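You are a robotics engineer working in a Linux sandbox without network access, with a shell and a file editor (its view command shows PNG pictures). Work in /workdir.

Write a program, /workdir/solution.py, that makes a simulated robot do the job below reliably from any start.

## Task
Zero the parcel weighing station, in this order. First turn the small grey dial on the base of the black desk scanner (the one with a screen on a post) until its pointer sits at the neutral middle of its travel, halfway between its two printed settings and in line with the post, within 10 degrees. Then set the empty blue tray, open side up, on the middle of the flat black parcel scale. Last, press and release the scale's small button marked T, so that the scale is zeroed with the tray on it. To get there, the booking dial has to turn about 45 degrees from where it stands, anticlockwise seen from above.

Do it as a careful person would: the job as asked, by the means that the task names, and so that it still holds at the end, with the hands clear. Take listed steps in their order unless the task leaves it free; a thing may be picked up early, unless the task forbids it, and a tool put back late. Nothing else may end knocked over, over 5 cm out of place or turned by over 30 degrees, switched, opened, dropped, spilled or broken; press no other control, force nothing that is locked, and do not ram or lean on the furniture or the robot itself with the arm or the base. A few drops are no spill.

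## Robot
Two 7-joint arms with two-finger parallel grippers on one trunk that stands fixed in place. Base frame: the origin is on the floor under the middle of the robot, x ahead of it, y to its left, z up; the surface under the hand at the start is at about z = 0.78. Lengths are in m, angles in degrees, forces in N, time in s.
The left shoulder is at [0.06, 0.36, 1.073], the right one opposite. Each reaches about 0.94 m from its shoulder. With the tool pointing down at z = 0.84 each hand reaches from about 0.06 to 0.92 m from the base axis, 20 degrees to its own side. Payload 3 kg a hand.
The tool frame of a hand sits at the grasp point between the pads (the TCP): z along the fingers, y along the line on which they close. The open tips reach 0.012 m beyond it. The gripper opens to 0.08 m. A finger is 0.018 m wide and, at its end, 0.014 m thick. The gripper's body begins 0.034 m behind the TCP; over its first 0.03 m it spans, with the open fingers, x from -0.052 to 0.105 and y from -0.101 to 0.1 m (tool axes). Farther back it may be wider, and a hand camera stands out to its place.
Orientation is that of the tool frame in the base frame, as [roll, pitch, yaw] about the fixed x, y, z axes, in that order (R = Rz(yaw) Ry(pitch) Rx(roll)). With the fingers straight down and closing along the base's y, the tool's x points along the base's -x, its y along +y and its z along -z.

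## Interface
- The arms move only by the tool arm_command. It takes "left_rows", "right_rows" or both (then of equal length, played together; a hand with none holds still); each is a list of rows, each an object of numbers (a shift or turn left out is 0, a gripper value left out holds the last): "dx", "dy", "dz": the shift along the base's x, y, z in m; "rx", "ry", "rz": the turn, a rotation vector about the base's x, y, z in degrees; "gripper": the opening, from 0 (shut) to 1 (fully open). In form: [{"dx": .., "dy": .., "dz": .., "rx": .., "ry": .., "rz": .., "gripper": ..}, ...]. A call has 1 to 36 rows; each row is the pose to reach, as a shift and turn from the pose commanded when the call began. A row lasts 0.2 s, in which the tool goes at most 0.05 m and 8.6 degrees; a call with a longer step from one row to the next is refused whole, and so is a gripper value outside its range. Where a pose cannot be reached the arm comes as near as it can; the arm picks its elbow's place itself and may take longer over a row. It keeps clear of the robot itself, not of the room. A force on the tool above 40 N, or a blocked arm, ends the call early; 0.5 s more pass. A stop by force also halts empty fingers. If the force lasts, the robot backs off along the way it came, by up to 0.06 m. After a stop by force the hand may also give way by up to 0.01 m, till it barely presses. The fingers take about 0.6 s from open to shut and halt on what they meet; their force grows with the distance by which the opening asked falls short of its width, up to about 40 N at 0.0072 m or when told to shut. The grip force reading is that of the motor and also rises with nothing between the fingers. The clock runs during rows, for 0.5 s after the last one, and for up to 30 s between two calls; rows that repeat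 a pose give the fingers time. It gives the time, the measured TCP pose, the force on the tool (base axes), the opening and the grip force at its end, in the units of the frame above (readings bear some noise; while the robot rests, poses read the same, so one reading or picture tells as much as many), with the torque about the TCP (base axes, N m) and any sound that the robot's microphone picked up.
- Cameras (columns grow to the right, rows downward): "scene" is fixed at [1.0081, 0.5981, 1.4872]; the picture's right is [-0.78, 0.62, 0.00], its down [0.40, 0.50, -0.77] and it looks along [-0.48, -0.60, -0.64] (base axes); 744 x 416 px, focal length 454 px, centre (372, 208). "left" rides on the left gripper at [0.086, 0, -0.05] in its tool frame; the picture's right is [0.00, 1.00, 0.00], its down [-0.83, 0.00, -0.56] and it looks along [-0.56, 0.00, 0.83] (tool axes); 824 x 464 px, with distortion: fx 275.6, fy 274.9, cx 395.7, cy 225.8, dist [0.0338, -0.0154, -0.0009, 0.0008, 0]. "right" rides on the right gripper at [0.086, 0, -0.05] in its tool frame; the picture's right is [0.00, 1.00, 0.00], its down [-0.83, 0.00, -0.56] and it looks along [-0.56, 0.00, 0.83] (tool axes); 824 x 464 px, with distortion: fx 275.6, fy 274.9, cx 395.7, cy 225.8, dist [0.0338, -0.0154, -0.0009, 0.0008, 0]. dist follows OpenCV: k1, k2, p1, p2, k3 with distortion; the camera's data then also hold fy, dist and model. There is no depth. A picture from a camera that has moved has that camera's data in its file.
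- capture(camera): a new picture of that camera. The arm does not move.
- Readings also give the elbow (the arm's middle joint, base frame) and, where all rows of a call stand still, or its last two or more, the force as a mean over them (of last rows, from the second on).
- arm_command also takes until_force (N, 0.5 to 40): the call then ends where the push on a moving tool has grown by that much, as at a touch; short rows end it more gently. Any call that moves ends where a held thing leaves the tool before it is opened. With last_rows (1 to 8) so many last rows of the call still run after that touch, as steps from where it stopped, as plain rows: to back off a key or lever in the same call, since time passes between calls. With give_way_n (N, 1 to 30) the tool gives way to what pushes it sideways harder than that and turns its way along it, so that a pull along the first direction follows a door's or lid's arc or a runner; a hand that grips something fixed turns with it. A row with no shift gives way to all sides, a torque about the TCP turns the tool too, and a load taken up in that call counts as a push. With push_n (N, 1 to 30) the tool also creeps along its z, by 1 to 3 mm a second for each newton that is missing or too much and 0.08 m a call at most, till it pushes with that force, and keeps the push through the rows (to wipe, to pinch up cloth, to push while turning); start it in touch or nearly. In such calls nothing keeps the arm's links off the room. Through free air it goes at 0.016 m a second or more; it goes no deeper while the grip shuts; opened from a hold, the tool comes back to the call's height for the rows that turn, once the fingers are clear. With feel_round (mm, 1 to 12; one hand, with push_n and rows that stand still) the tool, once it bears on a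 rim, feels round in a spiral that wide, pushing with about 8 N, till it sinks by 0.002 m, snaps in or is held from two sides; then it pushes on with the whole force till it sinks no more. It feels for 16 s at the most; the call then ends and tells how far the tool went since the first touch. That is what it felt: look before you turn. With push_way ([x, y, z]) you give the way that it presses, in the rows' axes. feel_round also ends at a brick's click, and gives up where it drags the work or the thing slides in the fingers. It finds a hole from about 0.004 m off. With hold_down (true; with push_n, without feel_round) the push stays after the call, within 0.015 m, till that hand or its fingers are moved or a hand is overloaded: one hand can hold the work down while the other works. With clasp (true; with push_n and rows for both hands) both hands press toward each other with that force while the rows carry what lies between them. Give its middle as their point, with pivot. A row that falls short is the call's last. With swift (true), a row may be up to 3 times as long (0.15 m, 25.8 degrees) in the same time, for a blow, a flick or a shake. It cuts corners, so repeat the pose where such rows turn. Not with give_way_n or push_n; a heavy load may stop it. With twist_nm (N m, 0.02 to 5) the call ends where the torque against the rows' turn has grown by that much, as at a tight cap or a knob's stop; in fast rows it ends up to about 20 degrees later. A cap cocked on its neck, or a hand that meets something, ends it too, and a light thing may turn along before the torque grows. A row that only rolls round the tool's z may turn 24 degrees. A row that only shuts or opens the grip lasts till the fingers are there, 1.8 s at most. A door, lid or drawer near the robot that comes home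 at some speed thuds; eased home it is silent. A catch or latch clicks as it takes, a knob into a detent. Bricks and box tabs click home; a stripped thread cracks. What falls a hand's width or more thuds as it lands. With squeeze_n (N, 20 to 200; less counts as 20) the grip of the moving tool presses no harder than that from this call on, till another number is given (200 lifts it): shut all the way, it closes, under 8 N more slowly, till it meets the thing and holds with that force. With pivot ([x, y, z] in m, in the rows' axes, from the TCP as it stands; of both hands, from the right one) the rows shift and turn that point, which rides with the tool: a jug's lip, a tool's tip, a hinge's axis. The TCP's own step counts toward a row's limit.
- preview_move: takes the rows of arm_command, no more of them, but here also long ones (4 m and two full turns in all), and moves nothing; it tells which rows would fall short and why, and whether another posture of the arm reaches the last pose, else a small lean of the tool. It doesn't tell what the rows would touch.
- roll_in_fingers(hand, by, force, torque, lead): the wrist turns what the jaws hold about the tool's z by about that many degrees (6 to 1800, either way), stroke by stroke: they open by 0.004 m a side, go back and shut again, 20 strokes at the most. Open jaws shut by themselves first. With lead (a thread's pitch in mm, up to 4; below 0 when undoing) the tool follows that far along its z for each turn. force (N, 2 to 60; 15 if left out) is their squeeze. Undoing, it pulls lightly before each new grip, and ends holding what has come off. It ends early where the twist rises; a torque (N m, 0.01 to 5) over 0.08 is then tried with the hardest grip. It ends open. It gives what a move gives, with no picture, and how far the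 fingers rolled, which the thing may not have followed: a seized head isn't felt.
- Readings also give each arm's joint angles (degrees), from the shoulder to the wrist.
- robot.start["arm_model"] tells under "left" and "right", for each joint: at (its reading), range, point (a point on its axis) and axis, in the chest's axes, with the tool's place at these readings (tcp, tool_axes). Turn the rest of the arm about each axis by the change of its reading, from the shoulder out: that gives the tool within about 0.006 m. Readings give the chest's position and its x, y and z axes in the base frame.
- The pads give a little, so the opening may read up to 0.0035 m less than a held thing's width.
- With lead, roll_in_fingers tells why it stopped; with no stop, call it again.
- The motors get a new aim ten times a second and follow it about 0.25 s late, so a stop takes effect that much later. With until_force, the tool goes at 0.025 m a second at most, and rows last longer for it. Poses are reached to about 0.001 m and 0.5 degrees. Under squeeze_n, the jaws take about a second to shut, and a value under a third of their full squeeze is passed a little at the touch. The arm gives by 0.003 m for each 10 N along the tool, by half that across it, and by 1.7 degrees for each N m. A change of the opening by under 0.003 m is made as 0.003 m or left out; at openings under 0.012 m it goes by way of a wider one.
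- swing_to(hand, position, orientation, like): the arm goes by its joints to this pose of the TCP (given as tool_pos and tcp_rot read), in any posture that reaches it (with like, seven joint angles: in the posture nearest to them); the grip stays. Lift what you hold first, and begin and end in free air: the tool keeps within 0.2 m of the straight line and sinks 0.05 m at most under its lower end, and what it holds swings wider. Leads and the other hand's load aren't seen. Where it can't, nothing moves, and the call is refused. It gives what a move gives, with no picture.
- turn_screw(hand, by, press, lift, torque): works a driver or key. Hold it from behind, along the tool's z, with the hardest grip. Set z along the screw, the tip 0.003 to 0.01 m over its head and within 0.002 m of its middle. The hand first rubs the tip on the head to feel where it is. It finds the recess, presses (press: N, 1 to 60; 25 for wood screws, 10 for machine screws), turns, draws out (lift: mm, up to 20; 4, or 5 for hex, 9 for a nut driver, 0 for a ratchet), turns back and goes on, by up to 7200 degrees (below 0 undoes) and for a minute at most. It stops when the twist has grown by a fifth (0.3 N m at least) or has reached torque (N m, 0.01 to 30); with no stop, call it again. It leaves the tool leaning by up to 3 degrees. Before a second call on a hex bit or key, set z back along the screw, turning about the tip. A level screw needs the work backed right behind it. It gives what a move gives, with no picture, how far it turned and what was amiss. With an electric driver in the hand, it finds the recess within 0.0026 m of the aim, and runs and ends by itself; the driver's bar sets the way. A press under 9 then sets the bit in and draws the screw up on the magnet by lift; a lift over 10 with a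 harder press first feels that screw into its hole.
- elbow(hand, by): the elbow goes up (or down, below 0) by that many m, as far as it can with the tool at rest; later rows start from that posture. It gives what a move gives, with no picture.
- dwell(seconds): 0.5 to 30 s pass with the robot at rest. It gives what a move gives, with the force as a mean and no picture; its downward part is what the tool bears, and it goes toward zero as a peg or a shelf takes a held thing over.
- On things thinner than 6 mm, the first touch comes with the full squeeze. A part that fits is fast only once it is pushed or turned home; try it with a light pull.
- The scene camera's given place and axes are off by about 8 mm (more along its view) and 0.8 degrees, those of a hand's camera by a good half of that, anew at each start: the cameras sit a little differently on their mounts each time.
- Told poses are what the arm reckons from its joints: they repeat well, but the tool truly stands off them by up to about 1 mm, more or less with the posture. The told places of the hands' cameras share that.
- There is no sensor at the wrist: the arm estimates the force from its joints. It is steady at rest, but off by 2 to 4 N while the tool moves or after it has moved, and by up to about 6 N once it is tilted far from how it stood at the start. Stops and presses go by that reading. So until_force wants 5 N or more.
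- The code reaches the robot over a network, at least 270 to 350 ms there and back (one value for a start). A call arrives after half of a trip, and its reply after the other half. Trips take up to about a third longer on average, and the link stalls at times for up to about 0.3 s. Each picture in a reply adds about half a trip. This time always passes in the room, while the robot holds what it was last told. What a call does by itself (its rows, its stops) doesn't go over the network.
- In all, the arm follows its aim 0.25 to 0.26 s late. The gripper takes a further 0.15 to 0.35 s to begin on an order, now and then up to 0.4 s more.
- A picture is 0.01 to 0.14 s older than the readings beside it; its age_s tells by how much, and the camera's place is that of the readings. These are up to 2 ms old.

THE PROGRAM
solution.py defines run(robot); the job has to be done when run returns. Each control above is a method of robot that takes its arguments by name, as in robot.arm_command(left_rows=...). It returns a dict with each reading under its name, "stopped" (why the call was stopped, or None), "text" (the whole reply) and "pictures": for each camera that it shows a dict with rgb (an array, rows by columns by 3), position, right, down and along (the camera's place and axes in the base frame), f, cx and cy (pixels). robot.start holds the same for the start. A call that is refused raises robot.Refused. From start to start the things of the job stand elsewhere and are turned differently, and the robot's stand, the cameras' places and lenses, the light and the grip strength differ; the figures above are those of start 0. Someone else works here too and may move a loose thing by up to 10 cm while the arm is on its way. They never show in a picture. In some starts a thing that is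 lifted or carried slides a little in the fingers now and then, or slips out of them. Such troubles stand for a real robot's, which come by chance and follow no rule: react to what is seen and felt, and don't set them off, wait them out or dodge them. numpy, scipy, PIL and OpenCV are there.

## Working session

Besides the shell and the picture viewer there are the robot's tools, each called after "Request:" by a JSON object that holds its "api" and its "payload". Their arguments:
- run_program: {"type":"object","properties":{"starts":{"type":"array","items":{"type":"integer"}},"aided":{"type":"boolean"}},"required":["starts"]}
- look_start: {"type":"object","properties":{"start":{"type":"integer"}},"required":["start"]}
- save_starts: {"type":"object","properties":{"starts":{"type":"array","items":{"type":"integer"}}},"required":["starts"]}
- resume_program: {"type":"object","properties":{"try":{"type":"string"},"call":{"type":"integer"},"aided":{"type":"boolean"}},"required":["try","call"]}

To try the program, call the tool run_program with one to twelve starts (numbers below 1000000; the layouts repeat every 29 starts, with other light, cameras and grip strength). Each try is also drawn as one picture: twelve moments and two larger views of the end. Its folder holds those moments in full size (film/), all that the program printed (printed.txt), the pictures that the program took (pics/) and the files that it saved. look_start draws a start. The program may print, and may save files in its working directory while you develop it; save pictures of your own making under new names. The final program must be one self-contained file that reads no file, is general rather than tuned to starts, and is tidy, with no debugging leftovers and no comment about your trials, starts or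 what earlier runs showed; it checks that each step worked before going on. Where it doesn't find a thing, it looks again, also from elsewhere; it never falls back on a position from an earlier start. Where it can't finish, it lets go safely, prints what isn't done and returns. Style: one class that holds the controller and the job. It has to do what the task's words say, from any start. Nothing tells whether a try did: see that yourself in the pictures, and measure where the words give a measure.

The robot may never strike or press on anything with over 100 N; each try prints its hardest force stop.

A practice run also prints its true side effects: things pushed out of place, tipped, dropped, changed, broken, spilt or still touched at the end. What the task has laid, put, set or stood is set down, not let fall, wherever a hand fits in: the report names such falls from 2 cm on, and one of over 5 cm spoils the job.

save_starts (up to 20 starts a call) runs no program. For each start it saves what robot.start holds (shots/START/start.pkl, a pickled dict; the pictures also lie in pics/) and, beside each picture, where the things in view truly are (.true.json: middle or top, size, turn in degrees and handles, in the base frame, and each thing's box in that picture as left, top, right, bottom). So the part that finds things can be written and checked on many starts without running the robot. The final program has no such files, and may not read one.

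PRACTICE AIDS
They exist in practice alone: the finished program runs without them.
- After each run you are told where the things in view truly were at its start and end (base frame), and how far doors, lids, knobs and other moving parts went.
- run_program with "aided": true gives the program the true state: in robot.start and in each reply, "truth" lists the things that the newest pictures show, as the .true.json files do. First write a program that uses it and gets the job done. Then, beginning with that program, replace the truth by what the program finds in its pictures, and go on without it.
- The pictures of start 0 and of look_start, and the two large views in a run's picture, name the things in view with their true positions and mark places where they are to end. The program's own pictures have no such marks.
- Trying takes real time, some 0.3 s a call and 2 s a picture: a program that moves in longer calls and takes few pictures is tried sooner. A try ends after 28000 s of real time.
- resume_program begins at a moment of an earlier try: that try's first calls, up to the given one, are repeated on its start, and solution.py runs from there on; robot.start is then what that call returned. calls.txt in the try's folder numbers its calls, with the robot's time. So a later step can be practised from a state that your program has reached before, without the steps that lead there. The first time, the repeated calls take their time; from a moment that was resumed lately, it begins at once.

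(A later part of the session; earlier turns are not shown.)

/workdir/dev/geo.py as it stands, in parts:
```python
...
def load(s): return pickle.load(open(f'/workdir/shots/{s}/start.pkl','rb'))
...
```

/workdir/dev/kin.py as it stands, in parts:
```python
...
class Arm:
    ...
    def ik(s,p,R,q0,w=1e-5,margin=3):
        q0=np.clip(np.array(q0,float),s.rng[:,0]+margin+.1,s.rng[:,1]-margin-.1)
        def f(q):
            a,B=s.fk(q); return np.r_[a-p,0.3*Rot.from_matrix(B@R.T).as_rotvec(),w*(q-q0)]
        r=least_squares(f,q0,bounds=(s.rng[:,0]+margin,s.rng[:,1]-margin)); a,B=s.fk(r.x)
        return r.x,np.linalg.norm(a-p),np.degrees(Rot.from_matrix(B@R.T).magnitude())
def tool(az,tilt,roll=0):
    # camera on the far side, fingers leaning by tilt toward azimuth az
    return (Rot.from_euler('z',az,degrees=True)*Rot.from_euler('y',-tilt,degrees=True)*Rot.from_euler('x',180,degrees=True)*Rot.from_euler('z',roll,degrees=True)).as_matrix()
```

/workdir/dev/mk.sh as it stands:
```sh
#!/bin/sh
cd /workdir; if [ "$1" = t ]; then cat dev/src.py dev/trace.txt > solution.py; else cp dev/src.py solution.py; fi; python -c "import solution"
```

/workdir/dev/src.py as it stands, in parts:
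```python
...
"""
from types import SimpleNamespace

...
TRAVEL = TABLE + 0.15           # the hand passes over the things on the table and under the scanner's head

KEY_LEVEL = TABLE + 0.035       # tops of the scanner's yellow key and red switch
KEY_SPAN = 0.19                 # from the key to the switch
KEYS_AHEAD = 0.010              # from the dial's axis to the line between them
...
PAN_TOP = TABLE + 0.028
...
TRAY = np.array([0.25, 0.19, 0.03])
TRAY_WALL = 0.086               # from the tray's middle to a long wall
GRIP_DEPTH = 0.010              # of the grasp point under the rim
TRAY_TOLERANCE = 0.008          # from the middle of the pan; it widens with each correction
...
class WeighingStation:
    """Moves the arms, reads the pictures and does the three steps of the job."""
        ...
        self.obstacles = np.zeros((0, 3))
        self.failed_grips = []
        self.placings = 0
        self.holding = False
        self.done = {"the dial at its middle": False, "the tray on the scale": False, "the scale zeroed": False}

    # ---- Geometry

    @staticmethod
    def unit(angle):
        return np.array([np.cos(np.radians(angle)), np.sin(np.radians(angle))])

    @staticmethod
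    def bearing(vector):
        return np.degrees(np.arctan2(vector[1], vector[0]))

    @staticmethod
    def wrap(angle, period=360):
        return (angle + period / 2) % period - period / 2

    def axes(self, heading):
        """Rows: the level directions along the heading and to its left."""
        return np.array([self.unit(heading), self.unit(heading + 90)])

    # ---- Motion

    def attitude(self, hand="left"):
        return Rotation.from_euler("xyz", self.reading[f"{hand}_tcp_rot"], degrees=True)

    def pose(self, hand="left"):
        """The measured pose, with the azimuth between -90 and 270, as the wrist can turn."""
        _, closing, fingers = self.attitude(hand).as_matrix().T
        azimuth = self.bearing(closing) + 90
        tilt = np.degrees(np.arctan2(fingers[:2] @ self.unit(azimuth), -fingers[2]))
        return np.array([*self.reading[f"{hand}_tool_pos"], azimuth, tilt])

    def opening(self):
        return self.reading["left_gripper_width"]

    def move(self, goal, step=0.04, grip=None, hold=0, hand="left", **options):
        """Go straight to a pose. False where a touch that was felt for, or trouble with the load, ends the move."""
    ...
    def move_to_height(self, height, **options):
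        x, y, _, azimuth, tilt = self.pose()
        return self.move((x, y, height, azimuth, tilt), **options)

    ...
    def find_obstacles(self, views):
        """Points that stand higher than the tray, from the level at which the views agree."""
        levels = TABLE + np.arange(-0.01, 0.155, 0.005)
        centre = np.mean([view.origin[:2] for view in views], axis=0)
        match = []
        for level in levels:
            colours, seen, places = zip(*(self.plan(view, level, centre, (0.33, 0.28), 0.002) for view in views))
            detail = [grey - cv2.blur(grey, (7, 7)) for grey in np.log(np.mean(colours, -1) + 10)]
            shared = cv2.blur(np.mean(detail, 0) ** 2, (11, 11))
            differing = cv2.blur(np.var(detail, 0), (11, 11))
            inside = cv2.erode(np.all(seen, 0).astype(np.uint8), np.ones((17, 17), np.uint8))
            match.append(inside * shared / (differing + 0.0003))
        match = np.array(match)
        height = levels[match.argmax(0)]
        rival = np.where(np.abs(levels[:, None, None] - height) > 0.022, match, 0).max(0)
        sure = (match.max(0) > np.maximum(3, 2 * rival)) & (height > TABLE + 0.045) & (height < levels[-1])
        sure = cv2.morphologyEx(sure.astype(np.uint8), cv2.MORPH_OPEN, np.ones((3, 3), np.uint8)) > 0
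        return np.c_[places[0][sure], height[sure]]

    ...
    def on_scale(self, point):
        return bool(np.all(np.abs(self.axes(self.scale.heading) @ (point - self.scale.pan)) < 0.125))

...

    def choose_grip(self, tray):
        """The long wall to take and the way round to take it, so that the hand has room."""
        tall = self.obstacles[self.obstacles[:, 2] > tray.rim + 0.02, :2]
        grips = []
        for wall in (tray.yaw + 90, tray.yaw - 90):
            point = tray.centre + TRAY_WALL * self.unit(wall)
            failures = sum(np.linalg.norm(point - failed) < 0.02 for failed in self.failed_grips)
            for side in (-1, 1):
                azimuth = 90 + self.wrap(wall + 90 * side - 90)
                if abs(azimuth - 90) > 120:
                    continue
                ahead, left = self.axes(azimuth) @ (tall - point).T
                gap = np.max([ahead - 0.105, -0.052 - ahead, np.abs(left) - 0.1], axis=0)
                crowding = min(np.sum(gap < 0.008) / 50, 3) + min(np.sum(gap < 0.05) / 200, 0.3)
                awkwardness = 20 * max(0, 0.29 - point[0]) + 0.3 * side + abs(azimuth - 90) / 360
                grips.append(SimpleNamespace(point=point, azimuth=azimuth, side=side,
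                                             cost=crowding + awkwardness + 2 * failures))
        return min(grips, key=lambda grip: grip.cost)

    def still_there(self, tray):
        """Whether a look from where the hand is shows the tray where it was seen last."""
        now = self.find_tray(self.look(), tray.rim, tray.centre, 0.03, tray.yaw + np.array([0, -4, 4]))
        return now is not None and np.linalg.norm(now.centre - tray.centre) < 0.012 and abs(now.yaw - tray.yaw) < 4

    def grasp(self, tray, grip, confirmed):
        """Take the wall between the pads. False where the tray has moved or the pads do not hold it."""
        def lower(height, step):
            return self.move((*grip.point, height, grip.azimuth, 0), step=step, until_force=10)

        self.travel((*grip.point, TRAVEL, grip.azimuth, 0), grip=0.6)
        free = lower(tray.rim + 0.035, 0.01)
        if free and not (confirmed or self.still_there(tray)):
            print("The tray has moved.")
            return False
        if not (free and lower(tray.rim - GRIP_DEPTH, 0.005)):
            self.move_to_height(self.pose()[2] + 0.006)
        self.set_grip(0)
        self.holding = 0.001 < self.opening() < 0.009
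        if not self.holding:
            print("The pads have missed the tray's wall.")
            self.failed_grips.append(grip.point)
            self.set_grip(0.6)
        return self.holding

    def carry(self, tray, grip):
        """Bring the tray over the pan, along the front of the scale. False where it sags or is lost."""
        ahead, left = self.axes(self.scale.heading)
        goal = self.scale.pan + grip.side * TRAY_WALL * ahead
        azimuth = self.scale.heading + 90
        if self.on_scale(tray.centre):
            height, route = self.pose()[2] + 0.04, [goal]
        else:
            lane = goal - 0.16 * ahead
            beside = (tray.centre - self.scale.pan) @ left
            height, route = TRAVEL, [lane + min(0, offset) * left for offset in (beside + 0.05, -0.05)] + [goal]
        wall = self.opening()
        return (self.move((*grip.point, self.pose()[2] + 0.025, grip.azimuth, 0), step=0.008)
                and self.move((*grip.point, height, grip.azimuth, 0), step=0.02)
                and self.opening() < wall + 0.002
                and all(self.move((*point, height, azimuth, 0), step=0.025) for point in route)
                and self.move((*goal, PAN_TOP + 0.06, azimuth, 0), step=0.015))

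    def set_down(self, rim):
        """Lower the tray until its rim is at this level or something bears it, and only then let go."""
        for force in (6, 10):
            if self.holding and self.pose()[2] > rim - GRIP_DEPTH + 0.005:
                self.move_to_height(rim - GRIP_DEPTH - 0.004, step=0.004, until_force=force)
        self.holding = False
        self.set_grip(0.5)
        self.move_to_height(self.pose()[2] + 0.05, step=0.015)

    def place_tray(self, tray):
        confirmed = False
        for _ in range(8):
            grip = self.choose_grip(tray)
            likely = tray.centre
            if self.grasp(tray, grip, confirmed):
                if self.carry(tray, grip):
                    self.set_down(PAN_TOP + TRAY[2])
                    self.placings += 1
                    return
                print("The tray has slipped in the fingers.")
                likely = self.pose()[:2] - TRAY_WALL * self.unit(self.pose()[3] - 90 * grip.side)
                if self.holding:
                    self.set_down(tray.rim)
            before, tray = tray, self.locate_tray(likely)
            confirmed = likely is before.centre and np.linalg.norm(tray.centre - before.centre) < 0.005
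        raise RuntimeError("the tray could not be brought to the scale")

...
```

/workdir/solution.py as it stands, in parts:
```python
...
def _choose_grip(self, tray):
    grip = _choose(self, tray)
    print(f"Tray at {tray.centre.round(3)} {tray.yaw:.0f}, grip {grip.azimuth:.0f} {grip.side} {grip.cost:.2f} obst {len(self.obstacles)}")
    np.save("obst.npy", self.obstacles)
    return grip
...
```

View /workdir/v/a.png

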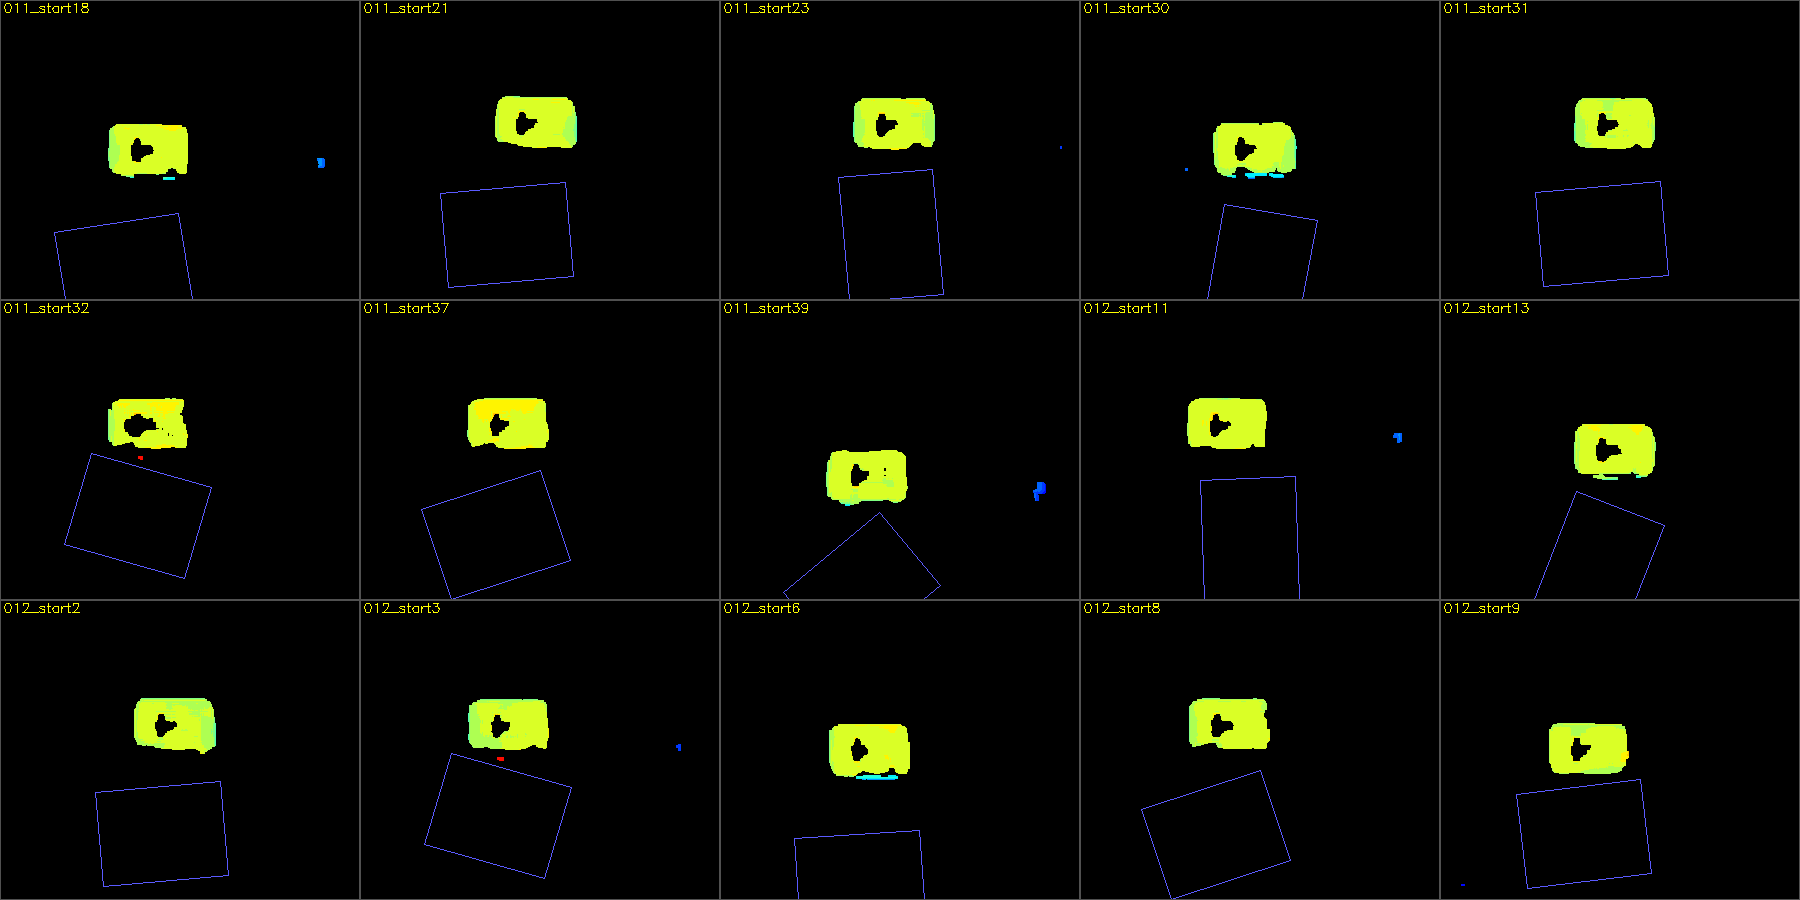

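```bash
cd /workdir/dev; cat kin.py | head -60; grep -h "^[0-9]* [0-9.]* \[" ../runs/0{08,09,11,12}*/trace.txt | python -c "
import sys,re,numpy as np
R=[]
for l in sys.stdin:
    v=re.findall(r'\[([^\[\]]*)\]',l); p=np.array(eval(v[0])); r=eval(v[1]); q=eval(v[4])
    if abs(r[1])<3 and p[2]<0.94: R.append((round(float(np.hypot(p[0]-0.06,p[1]-0.36)),3),p.tolist(),r[2],q))
for r in sorted(R)[-14:]: print(r)
print(sorted(R,key=lambda r:r[1][0])[:4])
"
```

```text
import numpy as np
from scipy.spatial.transform import Rotation as Rot
from scipy.optimize import least_squares
class Arm:
    def __init__(s,start,hand):
        m=start['arm_model'][hand]; s.at=np.array(m['at']); s.rng=np.array(m['range'])
        C=np.array(start['chest axes']).T; c=np.array(start['chest position'])
        s.pt=np.array(m['point'])@C.T+c; s.ax=np.array(m['axis'])@C.T; s.ax/=np.linalg.norm(s.ax,axis=1)[:,None]
        s.tcp=C@m['tcp']+c; s.R=C@np.array(m['tool_axes']).T
    def fk(s,q,pts=False):
        R=np.eye(3); t=np.zeros(3); P=[]
        Rs=Rot.from_rotvec(s.ax*np.radians(np.array(q)-s.at)[:,None]).as_matrix()
        for i in range(7):
            P.append(R@s.pt[i]+t)
            t=t+R@(s.pt[i]-Rs[i]@s.pt[i]); R=R@Rs[i]
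        return (R@s.tcp+t,R@s.R,np.array(P)) if pts else (R@s.tcp+t,R@s.R)
    def ik(s,p,R,q0,w=1e-5,margin=3):
        q0=np.clip(np.array(q0,float),s.rng[:,0]+margin+.1,s.rng[:,1]-margin-.1)
        def f(q):
            a,B=s.fk(q); return np.r_[a-p,0.3*Rot.from_matrix(B@R.T).as_rotvec(),w*(q-q0)]
        r=least_squares(f,q0,bounds=(s.rng[:,0]+margin,s.rng[:,1]-margin)); a,B=s.fk(r.x)
        return r.x,np.linalg.norm(a-p),np.degrees(Rot.from_matrix(B@R.T).magnitude())
def tool(az,tilt,roll=0):
    # camera on the far side, fingers leaning by tilt toward azimuth az
    return (Rot.from_euler('z',az,degrees=True)*Rot.from_euler('y',-tilt,degrees=True)*Rot.from_euler('x',180,degrees=True)*Rot.from_euler('z',roll,degrees=True)).as_matrix()
(0.784, [0.8238, 0.1811, 0.9296], 90.8, (14, 56, -1, 53, 1, 71, -76))
(0.785, [0.8239, 0.1809, 0.878], 90.8, (14, 58, -2, 57, 1, 65, -76))
(0.785, [0.824, 0.1809, 0.828], 90.8, (14, 63, -2, 54, 2, 63, -76))
(0.785, [0.824, 0.1809, 0.8281], 90.8, (14, 63, -2, 54, 2, 62, -76))
(0.785, [0.8242, 0.1813, 0.8687], 90.3, (14, 59, -2, 56, 2, 65, -77))
(0.785, [0.8247, 0.1816, 0.9288], 90.3, (14, 55, -2, 54, 2, 71, -77))
(0.789, [0.3988, -0.3529, 0.7997], 168.4, (69, 68, -9, 50, 10, 62, 50))
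(0.789, [0.3994, -0.3525, 0.8444], 167.9, (70, 64, -10, 52, 9, 65, 49))
(0.789, [0.3995, -0.3525, 0.9298], 168.4, (69, 57, -9, 51, 8, 72, 50))
(0.79, [0.399, -0.3535, 0.9296], 168.7, (68, 58, -8, 49, 7, 73, 51))
(0.79, [0.399, -0.3533, 0.8253], 168.4, (69, 65, -9, 52, 9, 63, 50))
(0.79, [0.399, -0.3531, 0.8007], 168.4, (69, 68, -9, 51, 10, 61, 50))
(0.801, [0.6178, -0.2155, 0.9313], 90.8, (44, 64, 6, 38, -5, 78, -42))
(0.805, [0.6522, -0.1856, 0.9304], 88.0, (42, 71, 4, 26, -4, 83, -48))
[(0.654, [0.2658, -0.2604, 0.8452], 150.0, (70, 35, 2, 103, -2, 42, 43)), (0.654, [0.2667, -0.2601, 0.825], 149.9, (69, 37, 2, 103, -2, 39, 43)), (0.653, [0.2667, -0.2599, 0.9296], 149.9, (68, 27, 3, 102, -2, 51, 42)), (0.655, [0.2669, -0.2611, 0.7996], 149.9, (69, 40, 2, 102, -2, 38, 43))]
```

```bash
cd /workdir/dev; python - <<'E'
import pickle,numpy as np
from kin import *
st=pickle.load(open('../shots/0/start.pkl','rb')); A=Arm(st,'left'); print(A.rng.tolist())
for z in (0.797,0.83,0.93):
  for b,az in ((-10,90),(-45,90),(-65,180),(-75,180),(-75,-20)):
    q=np.array([-b,55,0,60,0,65,az-180-b],float)
    for d in np.arange(0.76,0.86,0.004):
        p=np.array([0.06+d*np.cos(np.radians(b)),0.36+d*np.sin(np.radians(b)),z])
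        q,e,r=A.ik(p,tool(az,0),q)
        if e>0.001 or r>0.3: break
    print(z,b,az,round(d-0.004,3),q.round())
E
grep -n "0.6522\|0.6178" -B1 ../runs/0*/trace.txt | cut -c1-140
```

```text
[[-164.0, 164.0], [-99.0, 99.0], [-164.0, 164.0], [6.0, 174.0], [-164.0, 164.0], [-33.0, 179.0], [-209.0, 119.0]]
0.797 -10 90 0.804 [ 10.  81.  -0.  27.   0.  72. -80.]
0.797 -45 90 0.804 [ 45.  81.  -0.  27.   0.  72. -45.]
0.797 -65 180 0.804 [65. 81. -0. 27.  0. 72. 65.]
0.797 -75 180 0.804 [75. 81. -0. 27.  0. 72. 75.]
0.797 -75 -20 0.804 [  75.   81.   -0.   27.    0.   72. -125.]
0.83 -10 90 0.804 [ 10.  78.  -0.  27.   0.  75. -80.]
0.83 -45 90 0.808 [ 45.  78.  -0.  27.   0.  74. -45.]
0.83 -65 180 0.808 [65. 78. -0. 27.  0. 74. 65.]
0.83 -75 180 0.808 [75. 78. -0. 27.  0. 74. 75.]
0.83 -75 -20 0.808 [  75.   78.   -0.   27.    0.   74. -125.]
0.93 -10 90 0.804 [ 10.  70.  -0.  27.   0.  83. -80.]
0.93 -45 90 0.804 [ 45.  70.  -0.  27.   0.  83. -45.]
0.93 -65 180 0.804 [65. 70. -0. 27.  0. 83. 65.]
0.93 -75 180 0.804 [75. 70. -0. 27.  0. 83. 75.]
0.93 -75 -20 0.804 [  75.   70.   -0.   27.    0.   83. -125.]
../runs/008_start12/trace.txt-42-42 77.2 [0.4449, -0.2789, 0.9298] [-179.8, 0.0, 56.8] F [0.7, -0.2, -2.5] T [0.25, 0.0, 0.0] w 0.0023 q [51
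../runs/008_start12/trace.txt:43:43 80.0 [0.6522, -0.1856, 0.9304] [179.7, -0.1, 88.0] F [1.4, -1.9, -1.5] T [0.34, 0.02, -0.17] w 0.0023 q 
--
../runs/011_start39/trace.txt-52-52 96.2 [0.4057, -0.3357, 0.9298] [-179.9, 0.0, 40.0] F [0.8, -0.3, -2.4] T [-0.18, 0.0, 0.0] w 0.0024 q [5
../runs/011_start39/trace.txt:53:53 99.2 [0.6178, -0.2155, 0.9313] [179.8, 0.2, 90.8] F [0.0, -0.4, -0.4] T [0.02, -0.25, 0.08] w 0.0024 q [
```

```bash
cd /workdir; python - <<'E'
s=open('dev/src.py').read()
def rep(a,b):
    global s
    assert s.count(a)==1,(s.count(a),a)
    s=s.replace(a,b)
def between(a,b,new):
    global s
    i=s.index(a); j=s.index(b,i)
    s=s[:i]+new+s[j:]
rep('''
KEY_LEVEL =''','''SHOULDER = np.array([0.06, 0.36])
REACH = 0.795                   # from the shoulder on the level, with the fingers pointing down

KEY_LEVEL =''')
rep("GRIP_DEPTH = 0.010              # of the grasp point under the rim","GRIP_DEPTH = 0.0125             # of the grasp point under the rim, so that the pads close below its lip")
rep("(0.33, 0.28), 0.002)","(0.38, 0.28), 0.002)")
rep('''    # ---- Motion
''','''    @staticmethod
    def within_reach(point):
        return SHOULDER + (point - SHOULDER) * min(1, REACH / np.linalg.norm(point - SHOULDER))

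    # ---- Motion
''')
between('    def choose_grip(self, tray):','    def still_there','''    def choose_grip(self, tray):
        """The place on a long wall to take, and the way round to take it, so that the hand has room and reach."""
        tall = self.obstacles[self.obstacles[:, 2] > tray.rim + 0.015, :2]
        grips = []
        for turn, side, shift in product((0, 180), (-1, 1), (0, -0.035, 0.035, -0.07, 0.07)):
            azimuth = 90 + self.wrap(tray.yaw + turn - 90)
            if abs(azimuth - 90) > 120:
                continue
            offset = np.array([shift, -side * TRAY_WALL])
            point = tray.centre + offset @ self.axes(azimuth)
            goal = self.scale.pan + offset @ self.axes(self.scale.heading + 90)
            ahead, left = self.axes(azimuth) @ (tall - point).T
            gap = np.max([ahead - 0.105, -0.052 - ahead, np.abs(left) - 0.1], axis=0)
            crowding = min(np.sum(gap < 0.005) / 25, 4) + min(np.sum(gap < 0.04) / 200, 0.1)
            overreach = sum(np.linalg.norm(place - self.within_reach(place)) for place in (point, goal))
            awkwardness = 20 * max(0, 0.285 - point[0]) + 0.3 * side + 4 * abs(shift) + abs(azimuth - 90) / 360
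            failures = sum(np.exp(-np.linalg.norm(point - failed) / 0.06) for failed in self.failed_grips)
            grips.append(SimpleNamespace(point=point, azimuth=azimuth, offset=offset, goal=goal,
                                         cost=crowding + 200 * overreach + awkwardness + 2 * failures))
        return min(grips, key=lambda grip: grip.cost)

''')
rep("self.move_to_height(self.pose()[2] + 0.006)","self.move_to_height(self.pose()[2] + 0.004)")
rep("0.001 < self.opening() < 0.009","0.001 < self.opening() < 0.013")
between('    def carry(self, tray, grip):','    def place_tray','''    def carry(self, tray, grip):
        """Bring the tray over the pan, along the front of the scale. False where it sags or is lost."""
        ahead, left = self.axes(self.scale.heading)
        azimuth = self.scale.heading + 90
        if self.on_scale(tray.centre):
            height, route = self.pose()[2] + 0.04, [grip.goal]
        else:
            beside = min(0, (tray.centre - self.scale.pan) @ left + 0.05)
            lane = [grip.goal - 0.16 * ahead + offset * left for offset in (beside, max(beside, -0.05))]
            height, route = TRAVEL, [*map(self.within_reach, lane), grip.goal]
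        wall = self.opening()
        return (self.move((*grip.point, self.pose()[2] + 0.025, grip.azimuth, 0), step=0.008)
                and self.move((*grip.point, height, grip.azimuth, 0), step=0.02)
                and self.opening() < wall + 0.002
                and all(self.move((*point, height, azimuth, 0), step=0.025) for point in route)
                and self.move((*grip.goal, PAN_TOP + 0.06, azimuth, 0), step=0.015))

    def set_down(self, rim):
        """Lower the tray until something bears it, then let go with the pads free of its lip."""
        rest = rim - GRIP_DEPTH
        for force in (6, 10):
            if self.holding and self.pose()[2] > rest + 0.006:
                self.move_to_height(rest - 0.003, step=0.004, until_force=force)
        self.holding = False
        self.move_to_height(max(rest, self.pose()[2] - 0.003), grip=0.5, hold=5)
        self.move_to_height(self.pose()[2] + 0.05, step=0.015)

''')
rep("likely = self.pose()[:2] - TRAY_WALL * self.unit(self.pose()[3] - 90 * grip.side)","likely = self.pose()[:2] - grip.offset @ self.axes(self.pose()[3])")
rep("np.linalg.norm(tray.centre - before.centre) < 0.005","np.linalg.norm(tray.centre - before.centre) < 0.012")
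rep("from types import","from itertools import product\nfrom types import")
open('dev/src.py','w').write(s)
t=open('dev/trace.txt').read().replace("{grip.side}","{grip.offset}")
open('dev/trace.txt','w').write(t)
E
cd dev; cat > t9.py <<'E'
from off import *
from src import *
# chosen grips for every layout, parcel taken from the truth
for lay in range(29):
    T={}
    for k in (lay,lay+29):
      for f in glob.glob(f'/workdir/shots/{k}/pics/*.true.json'):
        t=json.load(open(f)); t=t if isinstance(t,list) else t.get('things',t)
        for o in t: T[o['name']]=o
    W=WeighingStation.__new__(WeighingStation); pan=np.array(T['booking dial']['centre'][:2])-(0.227,0)
    W.scale=NS(pan=pan,heading=0); W.failed_grips=[]
    g=np.dstack(np.meshgrid(np.arange(-0.078,0.079,0.002),np.arange(-0.05,0.051,0.002))).reshape(-1,2)+pan+(-0.348,-0.18)
    W.obstacles=np.c_[g,np.full(len(g),0.885)]
    t=T['weighing tray']; tray=NS(centre=np.array(t['centre'][:2]),yaw=t['yaw']%180,rim=0.81)
    G=W.choose_grip(tray); print(lay,tray.centre,tray.yaw,'->',G.point.round(3),round(G.azimuth),G.offset,round(G.cost,2),end='   ')
    rng=np.random.default_rng(0); worst=(-1,)
    for _ in range(60):
        a=rng.uniform(0,6.3); c=tray.centre+rng.uniform(0.02,0.1)*np.array([np.cos(a),np.sin(a)])
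        if c[0]<0.27 or (np.abs((g-c)@W.axes(tray.yaw).T)<TRAY[:2]/2).all(1).any(): continue
        G=W.choose_grip(NS(centre=c,yaw=tray.yaw,rim=0.81)); worst=max(worst,(round(G.cost,2),c.round(2).tolist(),G.point.round(2).tolist()))
    print(worst)
E
python t9.py
```

```text
0 [ 0.372 -0.23 ] 81.0 -> [ 0.287 -0.217] 81 [0.    0.086] -0.27   (np.float64(0.43), [0.3, -0.19], [0.39, -0.2])
1 [ 0.401 -0.248] 80.0 -> [ 0.316 -0.233] 80 [0.    0.086] -0.27   (np.float64(0.43), [0.33, -0.19], [0.41, -0.21])
2 [ 0.365 -0.17 ] 5.0 -> [ 0.372 -0.256] 185 [0.    0.086] -0.04   (np.float64(0.03), [0.27, -0.16], [0.28, -0.25])
3 [ 0.316 -0.133] 164.0 -> [ 0.292 -0.216] 164 [0.    0.086] -0.09   (np.float64(0.11), [0.27, -0.14], [0.28, -0.23])
4 [ 0.287 -0.166] 127.0 -> [ 0.26  -0.274] 127 [-0.07   0.086] 0.57   (np.float64(0.64), [0.28, -0.19], [0.37, -0.16])
5 [ 0.351 -0.216] 11.0 -> [ 0.367 -0.3  ] 191 [0.    0.086] -0.02   (np.float64(0.02), [0.44, -0.26], [0.42, -0.17])
6 [ 0.321 -0.264] 4.0 -> [ 0.327 -0.35 ] 184 [0.    0.086] -0.04   (np.float64(0.04), [0.42, -0.26], [0.41, -0.18])
7 [ 0.39  -0.184] 1.0 -> [ 0.392 -0.27 ] 181 [0.    0.086] -0.05   (np.float64(-0.05), [0.49, -0.18], [0.49, -0.27])
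8 [ 0.313 -0.172] 18.0 -> [ 0.34  -0.254] 198 [0.    0.086] 0.0   (np.float64(0.0), [0.41, -0.17], [0.44, -0.25])
9 [ 0.329 -0.169] 7.0 -> [ 0.339 -0.254] 187 [0.    0.086] -0.03   (np.float64(-0.03), [0.43, -0.17], [0.44, -0.25])
10 [ 0.324 -0.278] 40.0 -> [ 0.379 -0.344] 40 [ 0.    -0.086] 0.44   (np.float64(0.64), [0.31, -0.33], [0.25, -0.26])
11 [ 0.38  -0.182] 92.0 -> [ 0.294 -0.185] 92 [0.    0.086] -0.29   (np.float64(0.41), [0.31, -0.14], [0.4, -0.14])
12 [ 0.376 -0.234] 57.0 -> [ 0.304 -0.187] 57 [0.    0.086] -0.11   (np.float64(0.4), [0.29, -0.2], [0.36, -0.25])
13 [ 0.357 -0.234] 69.0 -> [ 0.277 -0.203] 69 [0.    0.086] -0.08   (np.float64(0.46), [0.29, -0.18], [0.37, -0.21])
14 [ 0.331 -0.214] 80.0 -> [ 0.416 -0.229] 80 [ 0.    -0.086] 0.33   (np.float64(0.43), [0.33, -0.19], [0.42, -0.2])
15 [ 0.395 -0.23 ] 178.0 -> [ 0.392 -0.316] 178 [0.    0.086] -0.06   (np.float64(-0.04), [0.49, -0.23], [0.5, -0.14])
16 [ 0.308 -0.186] 150.0 -> [ 0.295 -0.278] 150 [-0.035  0.086] 0.01   (np.float64(0.15), [0.29, -0.16], [0.31, -0.27])
17 [ 0.297 -0.223] 177.0 -> [ 0.292 -0.309] 177 [0.    0.086] -0.06   (np.float64(0.08), [0.28, -0.17], [0.31, -0.26])
18 [ 0.289 -0.24 ] 9.0 -> [ 0.302 -0.325] 189 [0.    0.086] -0.02   (np.float64(0.02), [0.38, -0.28], [0.36, -0.2])
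19 [ 0.37  -0.234] 175.0 -> [ 0.363 -0.32 ] 175 [0.    0.086] -0.06   (np.float64(0.08), [0.28, -0.2], [0.31, -0.29])
20 [ 0.344 -0.225] 93.0 -> [ 0.258 -0.23 ] 93 [0.    0.086] 0.25   (np.float64(0.41), [0.33, -0.2], [0.41, -0.19])
21 [ 0.335 -0.172] 5.0 -> [ 0.342 -0.258] 185 [0.    0.086] -0.04   (np.float64(0.08), [0.27, -0.24], [0.3, -0.15])
22 [ 0.341 -0.23 ] 169.0 -> [ 0.325 -0.314] 169 [0.    0.086] -0.08   (np.float64(0.06), [0.43, -0.27], [0.38, -0.35])
23 [ 0.382 -0.174] 95.0 -> [ 0.296 -0.181] 95 [0.    0.086] -0.29   (np.float64(0.41), [0.31, -0.13], [0.4, -0.13])
24 [ 0.3   -0.234] 113.0 -> [ 0.379 -0.2  ] 113 [ 0.    -0.086] 0.46   (np.float64(0.6), [0.3, -0.21], [0.4, -0.21])
25 [ 0.335 -0.194] 16.0 -> [ 0.359 -0.277] 196 [0.    0.086] -0.01   (np.float64(0.01), [0.37, -0.28], [0.35, -0.2])
26 [ 0.29  -0.223] 24.0 -> [ 0.325 -0.302] 204 [0.    0.086] 0.02   (np.float64(0.02), [0.39, -0.22], [0.42, -0.3])
27 [ 0.417 -0.267] 169.0 -> [ 0.401 -0.351] 169 [0.    0.086] -0.08   (np.float64(0.06), [0.45, -0.26], [0.4, -0.34])
28 [ 0.279 -0.199] 90.0 -> [ 0.365 -0.199] 90 [ 0.    -0.086] 0.3   (np.float64(0.4), [0.31, -0.19], [0.39, -0.19])
```

```bash
cd /workdir; sed -i 's/0.285 - point\[0\]/0.29 - point[0]/' dev/src.py; cat dev/src.py dev/trace.txt dev/drop.txt > solution.py; python -c "import solution"
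```

```text
(no output)
```

Request:
{"api": "run_program", "payload": {"starts": [11,14,4,25,27], "aided": true}}

```text
start 11: the program ran to its end; ended at 157 s after 85 calls; force stops 0; side effects: none; picture: runs/013_start11/film.png
truly, at the start (base frame, m): booking dial middle [0.915, 0.23, 0.819], turned to 45.0 degrees (shut -45.0, open 45.0); weighing tray middle [0.38, -0.182, 0.795], turned 92.0 degrees; parcel scale pan top [0.688, 0.23, 0.808], turned -90.0 degrees; parcel scale tare button middle [0.555, 0.149, 0.809], slid to -0.0 (shut 0.0, open 0.002); delivery card middle [0.53, -0.01, 0.78], turned -90.0 degrees; ink pad middle [0.644, -0.11, 0.787], turned -90.0 degrees; rubber stamp middle [0.67, 0.02, 0.819], turned -90.0 degrees; stained parcel middle [0.34, 0.05, 0.832], turned -90.0 degrees; ink pad lid middle [0.716, -0.11, 0.784], turned to 178.0 degrees (shut 0.0, open 178.0); parcel scale middle [0.67, 0.23, 0.794], turned -90.0 degrees; print key middle [0.848, -0.05, 0.858], slid to -0.0 (shut 0.0, open 0.003); mailing bag middle [0.565, 0.491, 0.793], turned -164.0 degrees; printer power switch middle [0.847, 0.03, 0.859], turned to -12.0 degrees (shut -12.0, open 12.0)
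truly, at the end (base frame, m): booking dial middle [0.915, 0.23, 0.819], turned to -2.0 degrees (shut -45.0, open 45.0); weighing tray middle [0.689, 0.226, 0.823], turned 90.0 degrees; parcel scale pan top [0.688, 0.23, 0.808], turned -90.0 degrees; parcel scale tare button middle [0.555, 0.149, 0.809], slid to -0.0 (shut 0.0, open 0.002); parcel scale middle [0.67, 0.23, 0.794], turned -90.0 degrees; rubber stamp middle [0.67, 0.02, 0.819], turned -90.0 degrees; delivery card middle [0.53, -0.01, 0.78], turned -90.0 degrees; stained parcel middle [0.34, 0.05, 0.832], turned -90.0 degrees; mailing bag middle [0.565, 0.491, 0.793], turned -164.0 degrees; printer power switch middle [0.847, 0.03, 0.859], turned to -12.0 degrees (shut -12.0, open 12.0); desk scanner middle [0.839, 0.23, 1.032], turned -90.0 degrees; ink pad middle [0.644, -0.11, 0.787], turned -90.0 degrees; clear key middle [0.925, 0.135, 0.813], slid to -0.0 (shut 0.0, open 0.003); print key middle [0.848, -0.05, 0.858], slid to -0.0 (shut 0.0, open 0.003); scanner power switch middle [0.925, 0.325, 0.814], turned to -12.0 degrees (shut -12.0, open 12.0); ink pad lid middle [0.716, -0.11, 0.784], turned to 178.0 degrees (shut 0.0, open 178.0)
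truly, parts that move: booking dial turns from -45 (shut) to 45 (open) degrees: 45 at the start, -2 to 45 on the way, -2 at the end; parcel scale tare button slides from 0 (shut) to 2 (open) mm: -0 at the start, -0 to 1.5 on the way, -0 at the end; ink pad lid turns from 0 (shut) to 178 (open) degrees: 178 at the start, 178 to 178 on the way, 178 at the end; print key slides from 0 (shut) to 3 (open) mm: -0 at the start, -0 to -0 on the way, -0 at the end; printer power switch turns from -12 (shut) to 12 (open) degrees: -12 at the start, -12 to -12 on the way, -12 at the end; clear key slides from 0 (shut) to 3 (open) mm: -0 at the start, -0 to -0 on the way, -0 at the end; scanner power switch turns from -12 (shut) to 12 (open) degrees: -12 at the start, -12 to -12 on the way, -12 at the end; printer lid latch slides from 0 (shut) to 6 (open) mm: -0 at the start, -0 to -0 on the way, -0 at the end
The dial's pointer is 2.0 degrees from its middle.
Tray at [ 0.377 -0.183] 92, grip 92 [0.    0.086] -0.29 obst 3676
DROP 4 0.7 [ 4.42e-01  8.60e-02  9.30e-01  9.03e+01 -0.00e+00]
The tray has slipped in the fingers.
Tray at [0.517 0.084] 88, grip 88 [ 0.035 -0.086] 0.55 obst 3676
The tray has moved.
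Tray at [0.517 0.084] 88, grip 88 [ 0.035 -0.086] 0.55 obst 3676
The tray is 5 mm from the middle of the scale, and the display reads 0 g.

start 14: the program ran to its end; ended at 158 s after 85 calls; force stops 0; side effects: stamp tipped; stamp was pushed out of place; picture: runs/013_start14/film.png
truly, at the start (base frame, m): booking dial middle [0.915, 0.18, 0.819], turned to 45.0 degrees (shut -45.0, open 45.0); weighing tray middle [0.331, -0.214, 0.795], turned -100.0 degrees; parcel scale pan top [0.688, 0.18, 0.808], turned -90.0 degrees; parcel scale tare button middle [0.555, 0.099, 0.809], slid to -0.0 (shut 0.0, open 0.002); rubber stamp middle [0.67, -0.03, 0.819], turned -90.0 degrees; ink pad middle [0.643, -0.16, 0.787], turned -90.0 degrees; delivery card middle [0.53, -0.06, 0.78], turned -90.0 degrees; ink pad lid middle [0.716, -0.16, 0.784], turned to 178.0 degrees (shut 0.0, open 178.0); mailing bag middle [0.565, 0.441, 0.793], turned -164.0 degrees; print key middle [0.848, -0.1, 0.858], slid to -0.0 (shut 0.0, open 0.003); stained parcel middle [0.34, 0.0, 0.832], turned -90.0 degrees; printer power switch middle [0.847, -0.02, 0.859], turned to -12.0 degrees (shut -12.0, open 12.0); parcel scale middle [0.67, 0.18, 0.794], turned -90.0 degrees; printer lid latch middle [0.883, -0.105, 0.864], slid to -0.0 (shut 0.0, open 0.006); scanner trigger middle [0.909, -0.25, 0.885], slid to -0.0 (shut 0.0, open 0.004); hand scanner middle [0.911, -0.25, 0.866], turned -90.0 degrees
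truly, at the end (base frame, m): booking dial middle [0.915, 0.18, 0.819], turned to -1.2 degrees (shut -45.0, open 45.0); weighing tray middle [0.687, 0.183, 0.823], turned -90.0 degrees; parcel scale pan top [0.688, 0.182, 0.808], turned -90.0 degrees; parcel scale tare button middle [0.555, 0.101, 0.809], slid to -0.0 (shut 0.0, open 0.002); parcel scale middle [0.67, 0.182, 0.794], turned -90.0 degrees; delivery card middle [0.53, -0.06, 0.78], turned -90.0 degrees; rubber stamp middle [0.759, -0.024, 0.796], turned -65.0 degrees; stained parcel middle [0.34, 0.0, 0.832], turned -90.0 degrees; mailing bag middle [0.565, 0.441, 0.793], turned -164.0 degrees; printer power switch middle [0.847, -0.02, 0.859], turned to -12.0 degrees (shut -12.0, open 12.0); desk scanner middle [0.839, 0.18, 1.032], turned -90.0 degrees; ink pad middle [0.644, -0.161, 0.787], turned -90.0 degrees; clear key middle [0.925, 0.085, 0.813], slid to -0.0 (shut 0.0, open 0.003); print key middle [0.848, -0.1, 0.858], slid to -0.0 (shut 0.0, open 0.003); scanner power switch middle [0.925, 0.275, 0.814], turned to -12.0 degrees (shut -12.0, open 12.0); ink pad lid middle [0.716, -0.16, 0.784], turned to 178.0 degrees (shut 0.0, open 178.0)
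truly, parts that move: booking dial turns from -45 (shut) to 45 (open) degrees: 45 at the start, -1.2 to 45 on the way, -1.2 at the end; parcel scale tare button slides from 0 (shut) to 2 (open) mm: -0 at the start, -0 to 1.4 on the way, -0 at the end; ink pad lid turns from 0 (shut) to 178 (open) degrees: 178 at the start, 178 to 178 on the way, 178 at the end; print key slides from 0 (shut) to 3 (open) mm: -0 at the start, -0 to -0 on the way, -0 at the end; printer power switch turns from -12 (shut) to 12 (open) degrees: -12 at the start, -12 to -12 on the way, -12 at the end; printer lid latch slides from 0 (shut) to 6 (open) mm: -0 at the start, -0 to -0 on the way, -0 at the end; scanner trigger slides from 0 (shut) to 4 (open) mm: -0 at the start, -0 to -0 on the way, -0 at the end; scanner power switch turns from -12 (shut) to 12 (open) degrees: -12 at the start, -12 to -12 on the way, -12 at the end
The dial's pointer is 1.3 degrees from its middle.
Tray at [ 0.332 -0.216] 79, grip 79 [ 0.    -0.086] 0.33 obst 3598
DROP 4 0.3 [ 6.13e-01 -7.60e-02  9.30e-01  9.00e+01 -0.00e+00]
The tray has slipped in the fingers.
Tray at [ 0.626 -0.082] 108, grip 108 [-0.035  0.086] -0.01 obst 3598
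The tray has moved.
Tray at [ 0.627 -0.082] 108, grip 108 [-0.035  0.086] -0.01 obst 3598
The tray is 2 mm from the middle of the scale, and the display reads 0 g.

start 4: the program ran to its end; ended at 161 s after 86 calls; force stops 0; side effects: none; picture: runs/013_start4/film.png
truly, at the start (base frame, m): booking dial middle [0.915, 0.23, 0.819], turned to 45.0 degrees (shut -45.0, open 45.0); weighing tray middle [0.287, -0.166, 0.795], turned -53.0 degrees; parcel scale pan top [0.688, 0.23, 0.808], turned -90.0 degrees; parcel scale tare button middle [0.555, 0.149, 0.809], slid to -0.0 (shut 0.0, open 0.002); stained parcel middle [0.34, 0.05, 0.832], turned -90.0 degrees; delivery card middle [0.53, -0.01, 0.78], turned -90.0 degrees; ink pad middle [0.644, -0.11, 0.787], turned -90.0 degrees; rubber stamp middle [0.67, 0.02, 0.819], turned -90.0 degrees; parcel scale middle [0.67, 0.23, 0.794], turned -90.0 degrees; mailing bag middle [0.565, 0.491, 0.793], turned -164.0 degrees; ink pad lid middle [0.716, -0.11, 0.784], turned to 178.0 degrees (shut 0.0, open 178.0)
truly, at the end (base frame, m): booking dial middle [0.915, 0.23, 0.819], turned to 2.1 degrees (shut -45.0, open 45.0); weighing tray middle [0.694, 0.228, 0.823], turned -90.0 degrees; parcel scale pan top [0.688, 0.23, 0.808], turned -90.0 degrees; parcel scale tare button middle [0.555, 0.149, 0.809], slid to -0.0 (shut 0.0, open 0.002); parcel scale middle [0.67, 0.23, 0.794], turned -90.0 degrees; rubber stamp middle [0.67, 0.02, 0.819], turned -90.0 degrees; delivery card middle [0.53, -0.01, 0.78], turned -90.0 degrees; stained parcel middle [0.34, 0.05, 0.832], turned -90.0 degrees; mailing bag middle [0.565, 0.491, 0.793], turned -164.0 degrees; printer power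 switch middle [0.847, 0.03, 0.859], turned to -12.0 degrees (shut -12.0, open 12.0); desk scanner middle [0.839, 0.23, 1.032], turned -90.0 degrees; ink pad middle [0.644, -0.11, 0.787], turned -90.0 degrees; clear key middle [0.925, 0.135, 0.813], slid to -0.0 (shut 0.0, open 0.003); print key middle [0.848, -0.05, 0.858], slid to -0.0 (shut 0.0, open 0.003); ink pad lid middle [0.716, -0.11, 0.784], turned to 178.0 degrees (shut 0.0, open 178.0); label printer middle [0.896, -0.01, 0.82], turned -90.0 degrees
truly, parts that move: booking dial turns from -45 (shut) to 45 (open) degrees: 45 at the start, 1.9 to 45 on the way, 2.1 at the end; parcel scale tare button slides from 0 (shut) to 2 (open) mm: -0 at the start, -0 to 1.5 on the way, -0 at the end; ink pad lid turns from 0 (shut) to 178 (open) degrees: 178 at the start, 178 to 178 on the way, 178 at the end; printer power switch turns from -12 (shut) to 12 (open) degrees: -12 at the start, -12 to -12 on the way, -12 at the end; print key slides from 0 (shut) to 3 (open) mm: -0 at the start, -0 to -0 on the way, -0 at the end; clear key slides from 0 (shut) to 3 (open) mm: -0 at the start, -0 to -0 on the way, -0 at the end; printer lid latch slides from 0 (shut) to 6 (open) mm: -0 at the start, -0 to -0 on the way, -0 at the end; printer lid turns from 0 (shut) to 105 (open) degrees: 0 at the start, 0 to 0 on the way, 0 at the end
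The dial's pointer is -2.4 degrees from its middle.
Tray at [ 0.287 -0.165] 127, grip 127 [-0.07   0.086] 0.67 obst 3527
DROP 4 1.0 [ 0.443  0.109  0.93  90.101  0.1  ]
The tray has slipped in the fingers.
Tray at [0.51  0.175] 91, grip 91 [0.    0.086] -0.20 obst 3527
The tray has moved.
Tray at [0.511 0.177] 92, grip 92 [0.    0.086] -0.20 obst 3527
The tray is 6 mm from the middle of the scale, and the display reads 0 g.

start 25: the program ran to its end; ended at 147 s after 78 calls; force stops 0; side effects: none; picture: runs/013_start25/film.png
truly, at the start (base frame, m): booking dial middle [0.965, 0.18, 0.819], turned to 45.0 degrees (shut -45.0, open 45.0); weighing tray middle [0.335, -0.194, 0.795], turned -164.0 degrees; parcel scale pan top [0.738, 0.18, 0.808], turned -90.0 degrees; parcel scale tare button middle [0.605, 0.099, 0.809], slid to -0.0 (shut 0.0, open 0.002); ink pad middle [0.693, -0.16, 0.787], turned -90.0 degrees; ink pad lid middle [0.766, -0.16, 0.784], turned to 178.0 degrees (shut 0.0, open 178.0); mailing bag middle [0.615, 0.441, 0.793], turned -164.0 degrees; delivery card middle [0.58, -0.06, 0.78], turned -90.0 degrees; rubber stamp middle [0.72, -0.03, 0.819], turned -90.0 degrees; print key middle [0.898, -0.1, 0.858], slid to -0.0 (shut 0.0, open 0.003); scanner trigger middle [0.959, -0.25, 0.885], slid to -0.0 (shut 0.0, open 0.004); hand scanner middle [0.961, -0.25, 0.866], turned -90.0 degrees; printer lid latch middle [0.933, -0.105, 0.864], slid to -0.0 (shut 0.0, open 0.006); printer power switch middle [0.897, -0.02, 0.859], turned to -12.0 degrees (shut -12.0, open 12.0); parcel scale middle [0.72, 0.18, 0.794], turned -90.0 degrees; stained parcel middle [0.39, 0.0, 0.832], turned -90.0 degrees
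truly, at the end (base frame, m): booking dial middle [0.965, 0.18, 0.819], turned to 0.4 degrees (shut -45.0, open 45.0); weighing tray middle [0.738, 0.173, 0.823], turned 90.0 degrees; parcel scale pan top [0.738, 0.18, 0.808], turned -90.0 degrees; parcel scale tare button middle [0.605, 0.099, 0.809], slid to -0.0 (shut 0.0, open 0.002); parcel scale middle [0.72, 0.18, 0.794], turned -90.0 degrees; rubber stamp middle [0.72, -0.03, 0.819], turned -90.0 degrees; delivery card middle [0.58, -0.06, 0.78], turned -90.0 degrees; stained parcel middle [0.39, 0.0, 0.832], turned -90.0 degrees; mailing bag middle [0.615, 0.441, 0.793], turned -164.0 degrees; printer power switch middle [0.897, -0.02, 0.859], turned to -12.0 degrees (shut -12.0, open 12.0); desk scanner middle [0.889, 0.18, 1.032], turned -90.0 degrees; ink pad middle [0.693, -0.16, 0.787], turned -90.0 degrees; clear key middle [0.975, 0.085, 0.813], slid to -0.0 (shut 0.0, open 0.003); print key middle [0.898, -0.1, 0.858], slid to -0.0 (shut 0.0, open 0.003); ink pad lid middle [0.766, -0.16, 0.784], turned to 178.0 degrees (shut 0.0, open 178.0); label printer middle [0.946, -0.06, 0.82], turned -90.0 degrees
truly, parts that move: booking dial turns from -45 (shut) to 45 (open) degrees: 45 at the start, 0.4 to 45 on the way, 0.4 at the end; parcel scale tare button slides from 0 (shut) to 2 (open) mm: -0 at the start, -0 to 1.4 on the way, -0 at the end; ink pad lid turns from 0 (shut) to 178 (open) degrees: 178 at the start, 178 to 178 on the way, 178 at the end; print key slides from 0 (shut) to 3 (open) mm: -0 at the start, -0 to -0 on the way, -0 at the end; scanner trigger slides from 0 (shut) to 4 (open) mm: -0 at the start, -0 to -0 on the way, -0 at the end; printer lid latch slides from 0 (shut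) to 6 (open) mm: -0 at the start, -0 to -0 on the way, -0 at the end; printer power switch turns from -12 (shut) to 12 (open) degrees: -12 at the start, -12 to -12 on the way, -12 at the end; scanner power switch turns from -12 (shut) to 12 (open) degrees: -12 at the start, -12 to -12 on the way, -12 at the end
The dial's pointer is -1.3 degrees from its middle.
Tray at [ 0.335 -0.195] 16, grip 196 [0.    0.086] -0.01 obst 3640
DROP 4 0.7 [ 4.91e-01  4.60e-02  9.30e-01  8.97e+01 -2.00e-01]
The tray has slipped in the fingers.
Tray at [0.579 0.02 ] 81, grip 81 [0.07  0.086] 0.10 obst 3640
The tray is 8 mm from the middle of the scale, and the display reads 0 g.

start 27: the program ran to its end; ended at 87 s after 46 calls; force stops 0; side effects: none; picture: runs/013_start27/film.png
truly, at the start (base frame, m): booking dial middle [0.915, 0.18, 0.819], turned to 45.0 degrees (shut -45.0, open 45.0); weighing tray middle [0.417, -0.267, 0.795], turned 169.0 degrees; parcel scale pan top [0.688, 0.18, 0.808], turned -90.0 degrees; parcel scale tare button middle [0.555, 0.099, 0.809], slid to -0.0 (shut 0.0, open 0.002); mailing bag middle [0.565, 0.441, 0.793], turned -164.0 degrees; ink pad middle [0.644, -0.16, 0.787], turned -90.0 degrees; delivery card middle [0.53, -0.06, 0.78], turned -90.0 degrees; rubber stamp middle [0.67, -0.03, 0.819], turned -90.0 degrees; stained parcel middle [0.34, 0.0, 0.832], turned -90.0 degrees; ink pad lid middle [0.716, -0.16, 0.784], turned to 178.0 degrees (shut 0.0, open 178.0); parcel scale middle [0.67, 0.18, 0.794], turned -90.0 degrees; print key middle [0.848, -0.1, 0.858], slid to -0.0 (shut 0.0, open 0.003)
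truly, at the end (base frame, m): booking dial middle [0.915, 0.18, 0.819], turned to -1.5 degrees (shut -45.0, open 45.0); weighing tray middle [0.348, -0.245, 0.795], turned 169.0 degrees; parcel scale pan top [0.688, 0.18, 0.808], turned -90.0 degrees; mailing bag middle [0.565, 0.441, 0.793], turned -164.0 degrees; parcel scale middle [0.67, 0.18, 0.794], turned -90.0 degrees; stained parcel middle [0.34, 0.0, 0.832], turned -90.0 degrees; mailing bag middle [0.829, 0.433, 0.796], turned -104.0 degrees; rubber stamp middle [0.67, -0.03, 0.819], turned -90.0 degrees; delivery card middle [0.53, -0.06, 0.78], turned -90.0 degrees; mailing bag middle [0.597, 0.675, 0.795], turned -70.0 degrees; desk scanner middle [0.839, 0.18, 1.032], turned -90.0 degrees
truly, parts that move: booking dial turns from -45 (shut) to 45 (open) degrees: 45 at the start, -1.5 to 45 on the way, -1.5 at the end; parcel scale tare button slides from 0 (shut) to 2 (open) mm: -0 at the start, -0 to -0 on the way, -0 at the end; ink pad lid turns from 0 (shut) to 178 (open) degrees: 178 at the start, 178 to 178 on the way, 178 at the end; print key slides from 0 (shut) to 3 (open) mm: -0 at the start, -0 to -0 on the way, -0 at the end; printer power switch turns from -12 (shut) to 12 (open) degrees: -12 at the start, -12 to -12 on the way, -12 at the end; scanner power switch turns from -12 (shut) to 12 (open) degrees: -12 at the start, -12 to -12 on the way, -12 at the end; clear key slides from 0 (shut) to 3 (open) mm: -0 at the start, -0 to -0 on the way, -0 at the end; printer lid latch slides from 0 (shut) to 6 (open) mm: -0 at the start, -0 to -0 on the way, -0 at the end
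The dial's pointer is 1.3 degrees from its middle.
Tray at [ 0.417 -0.268] 168, grip 168 [0.    0.086] -0.08 obst 3760
The tray has moved.
Not done: the tray on the scale, the scale zeroed (the left hand does not reach [ 0.42 -0.24  1.1 ]).
```

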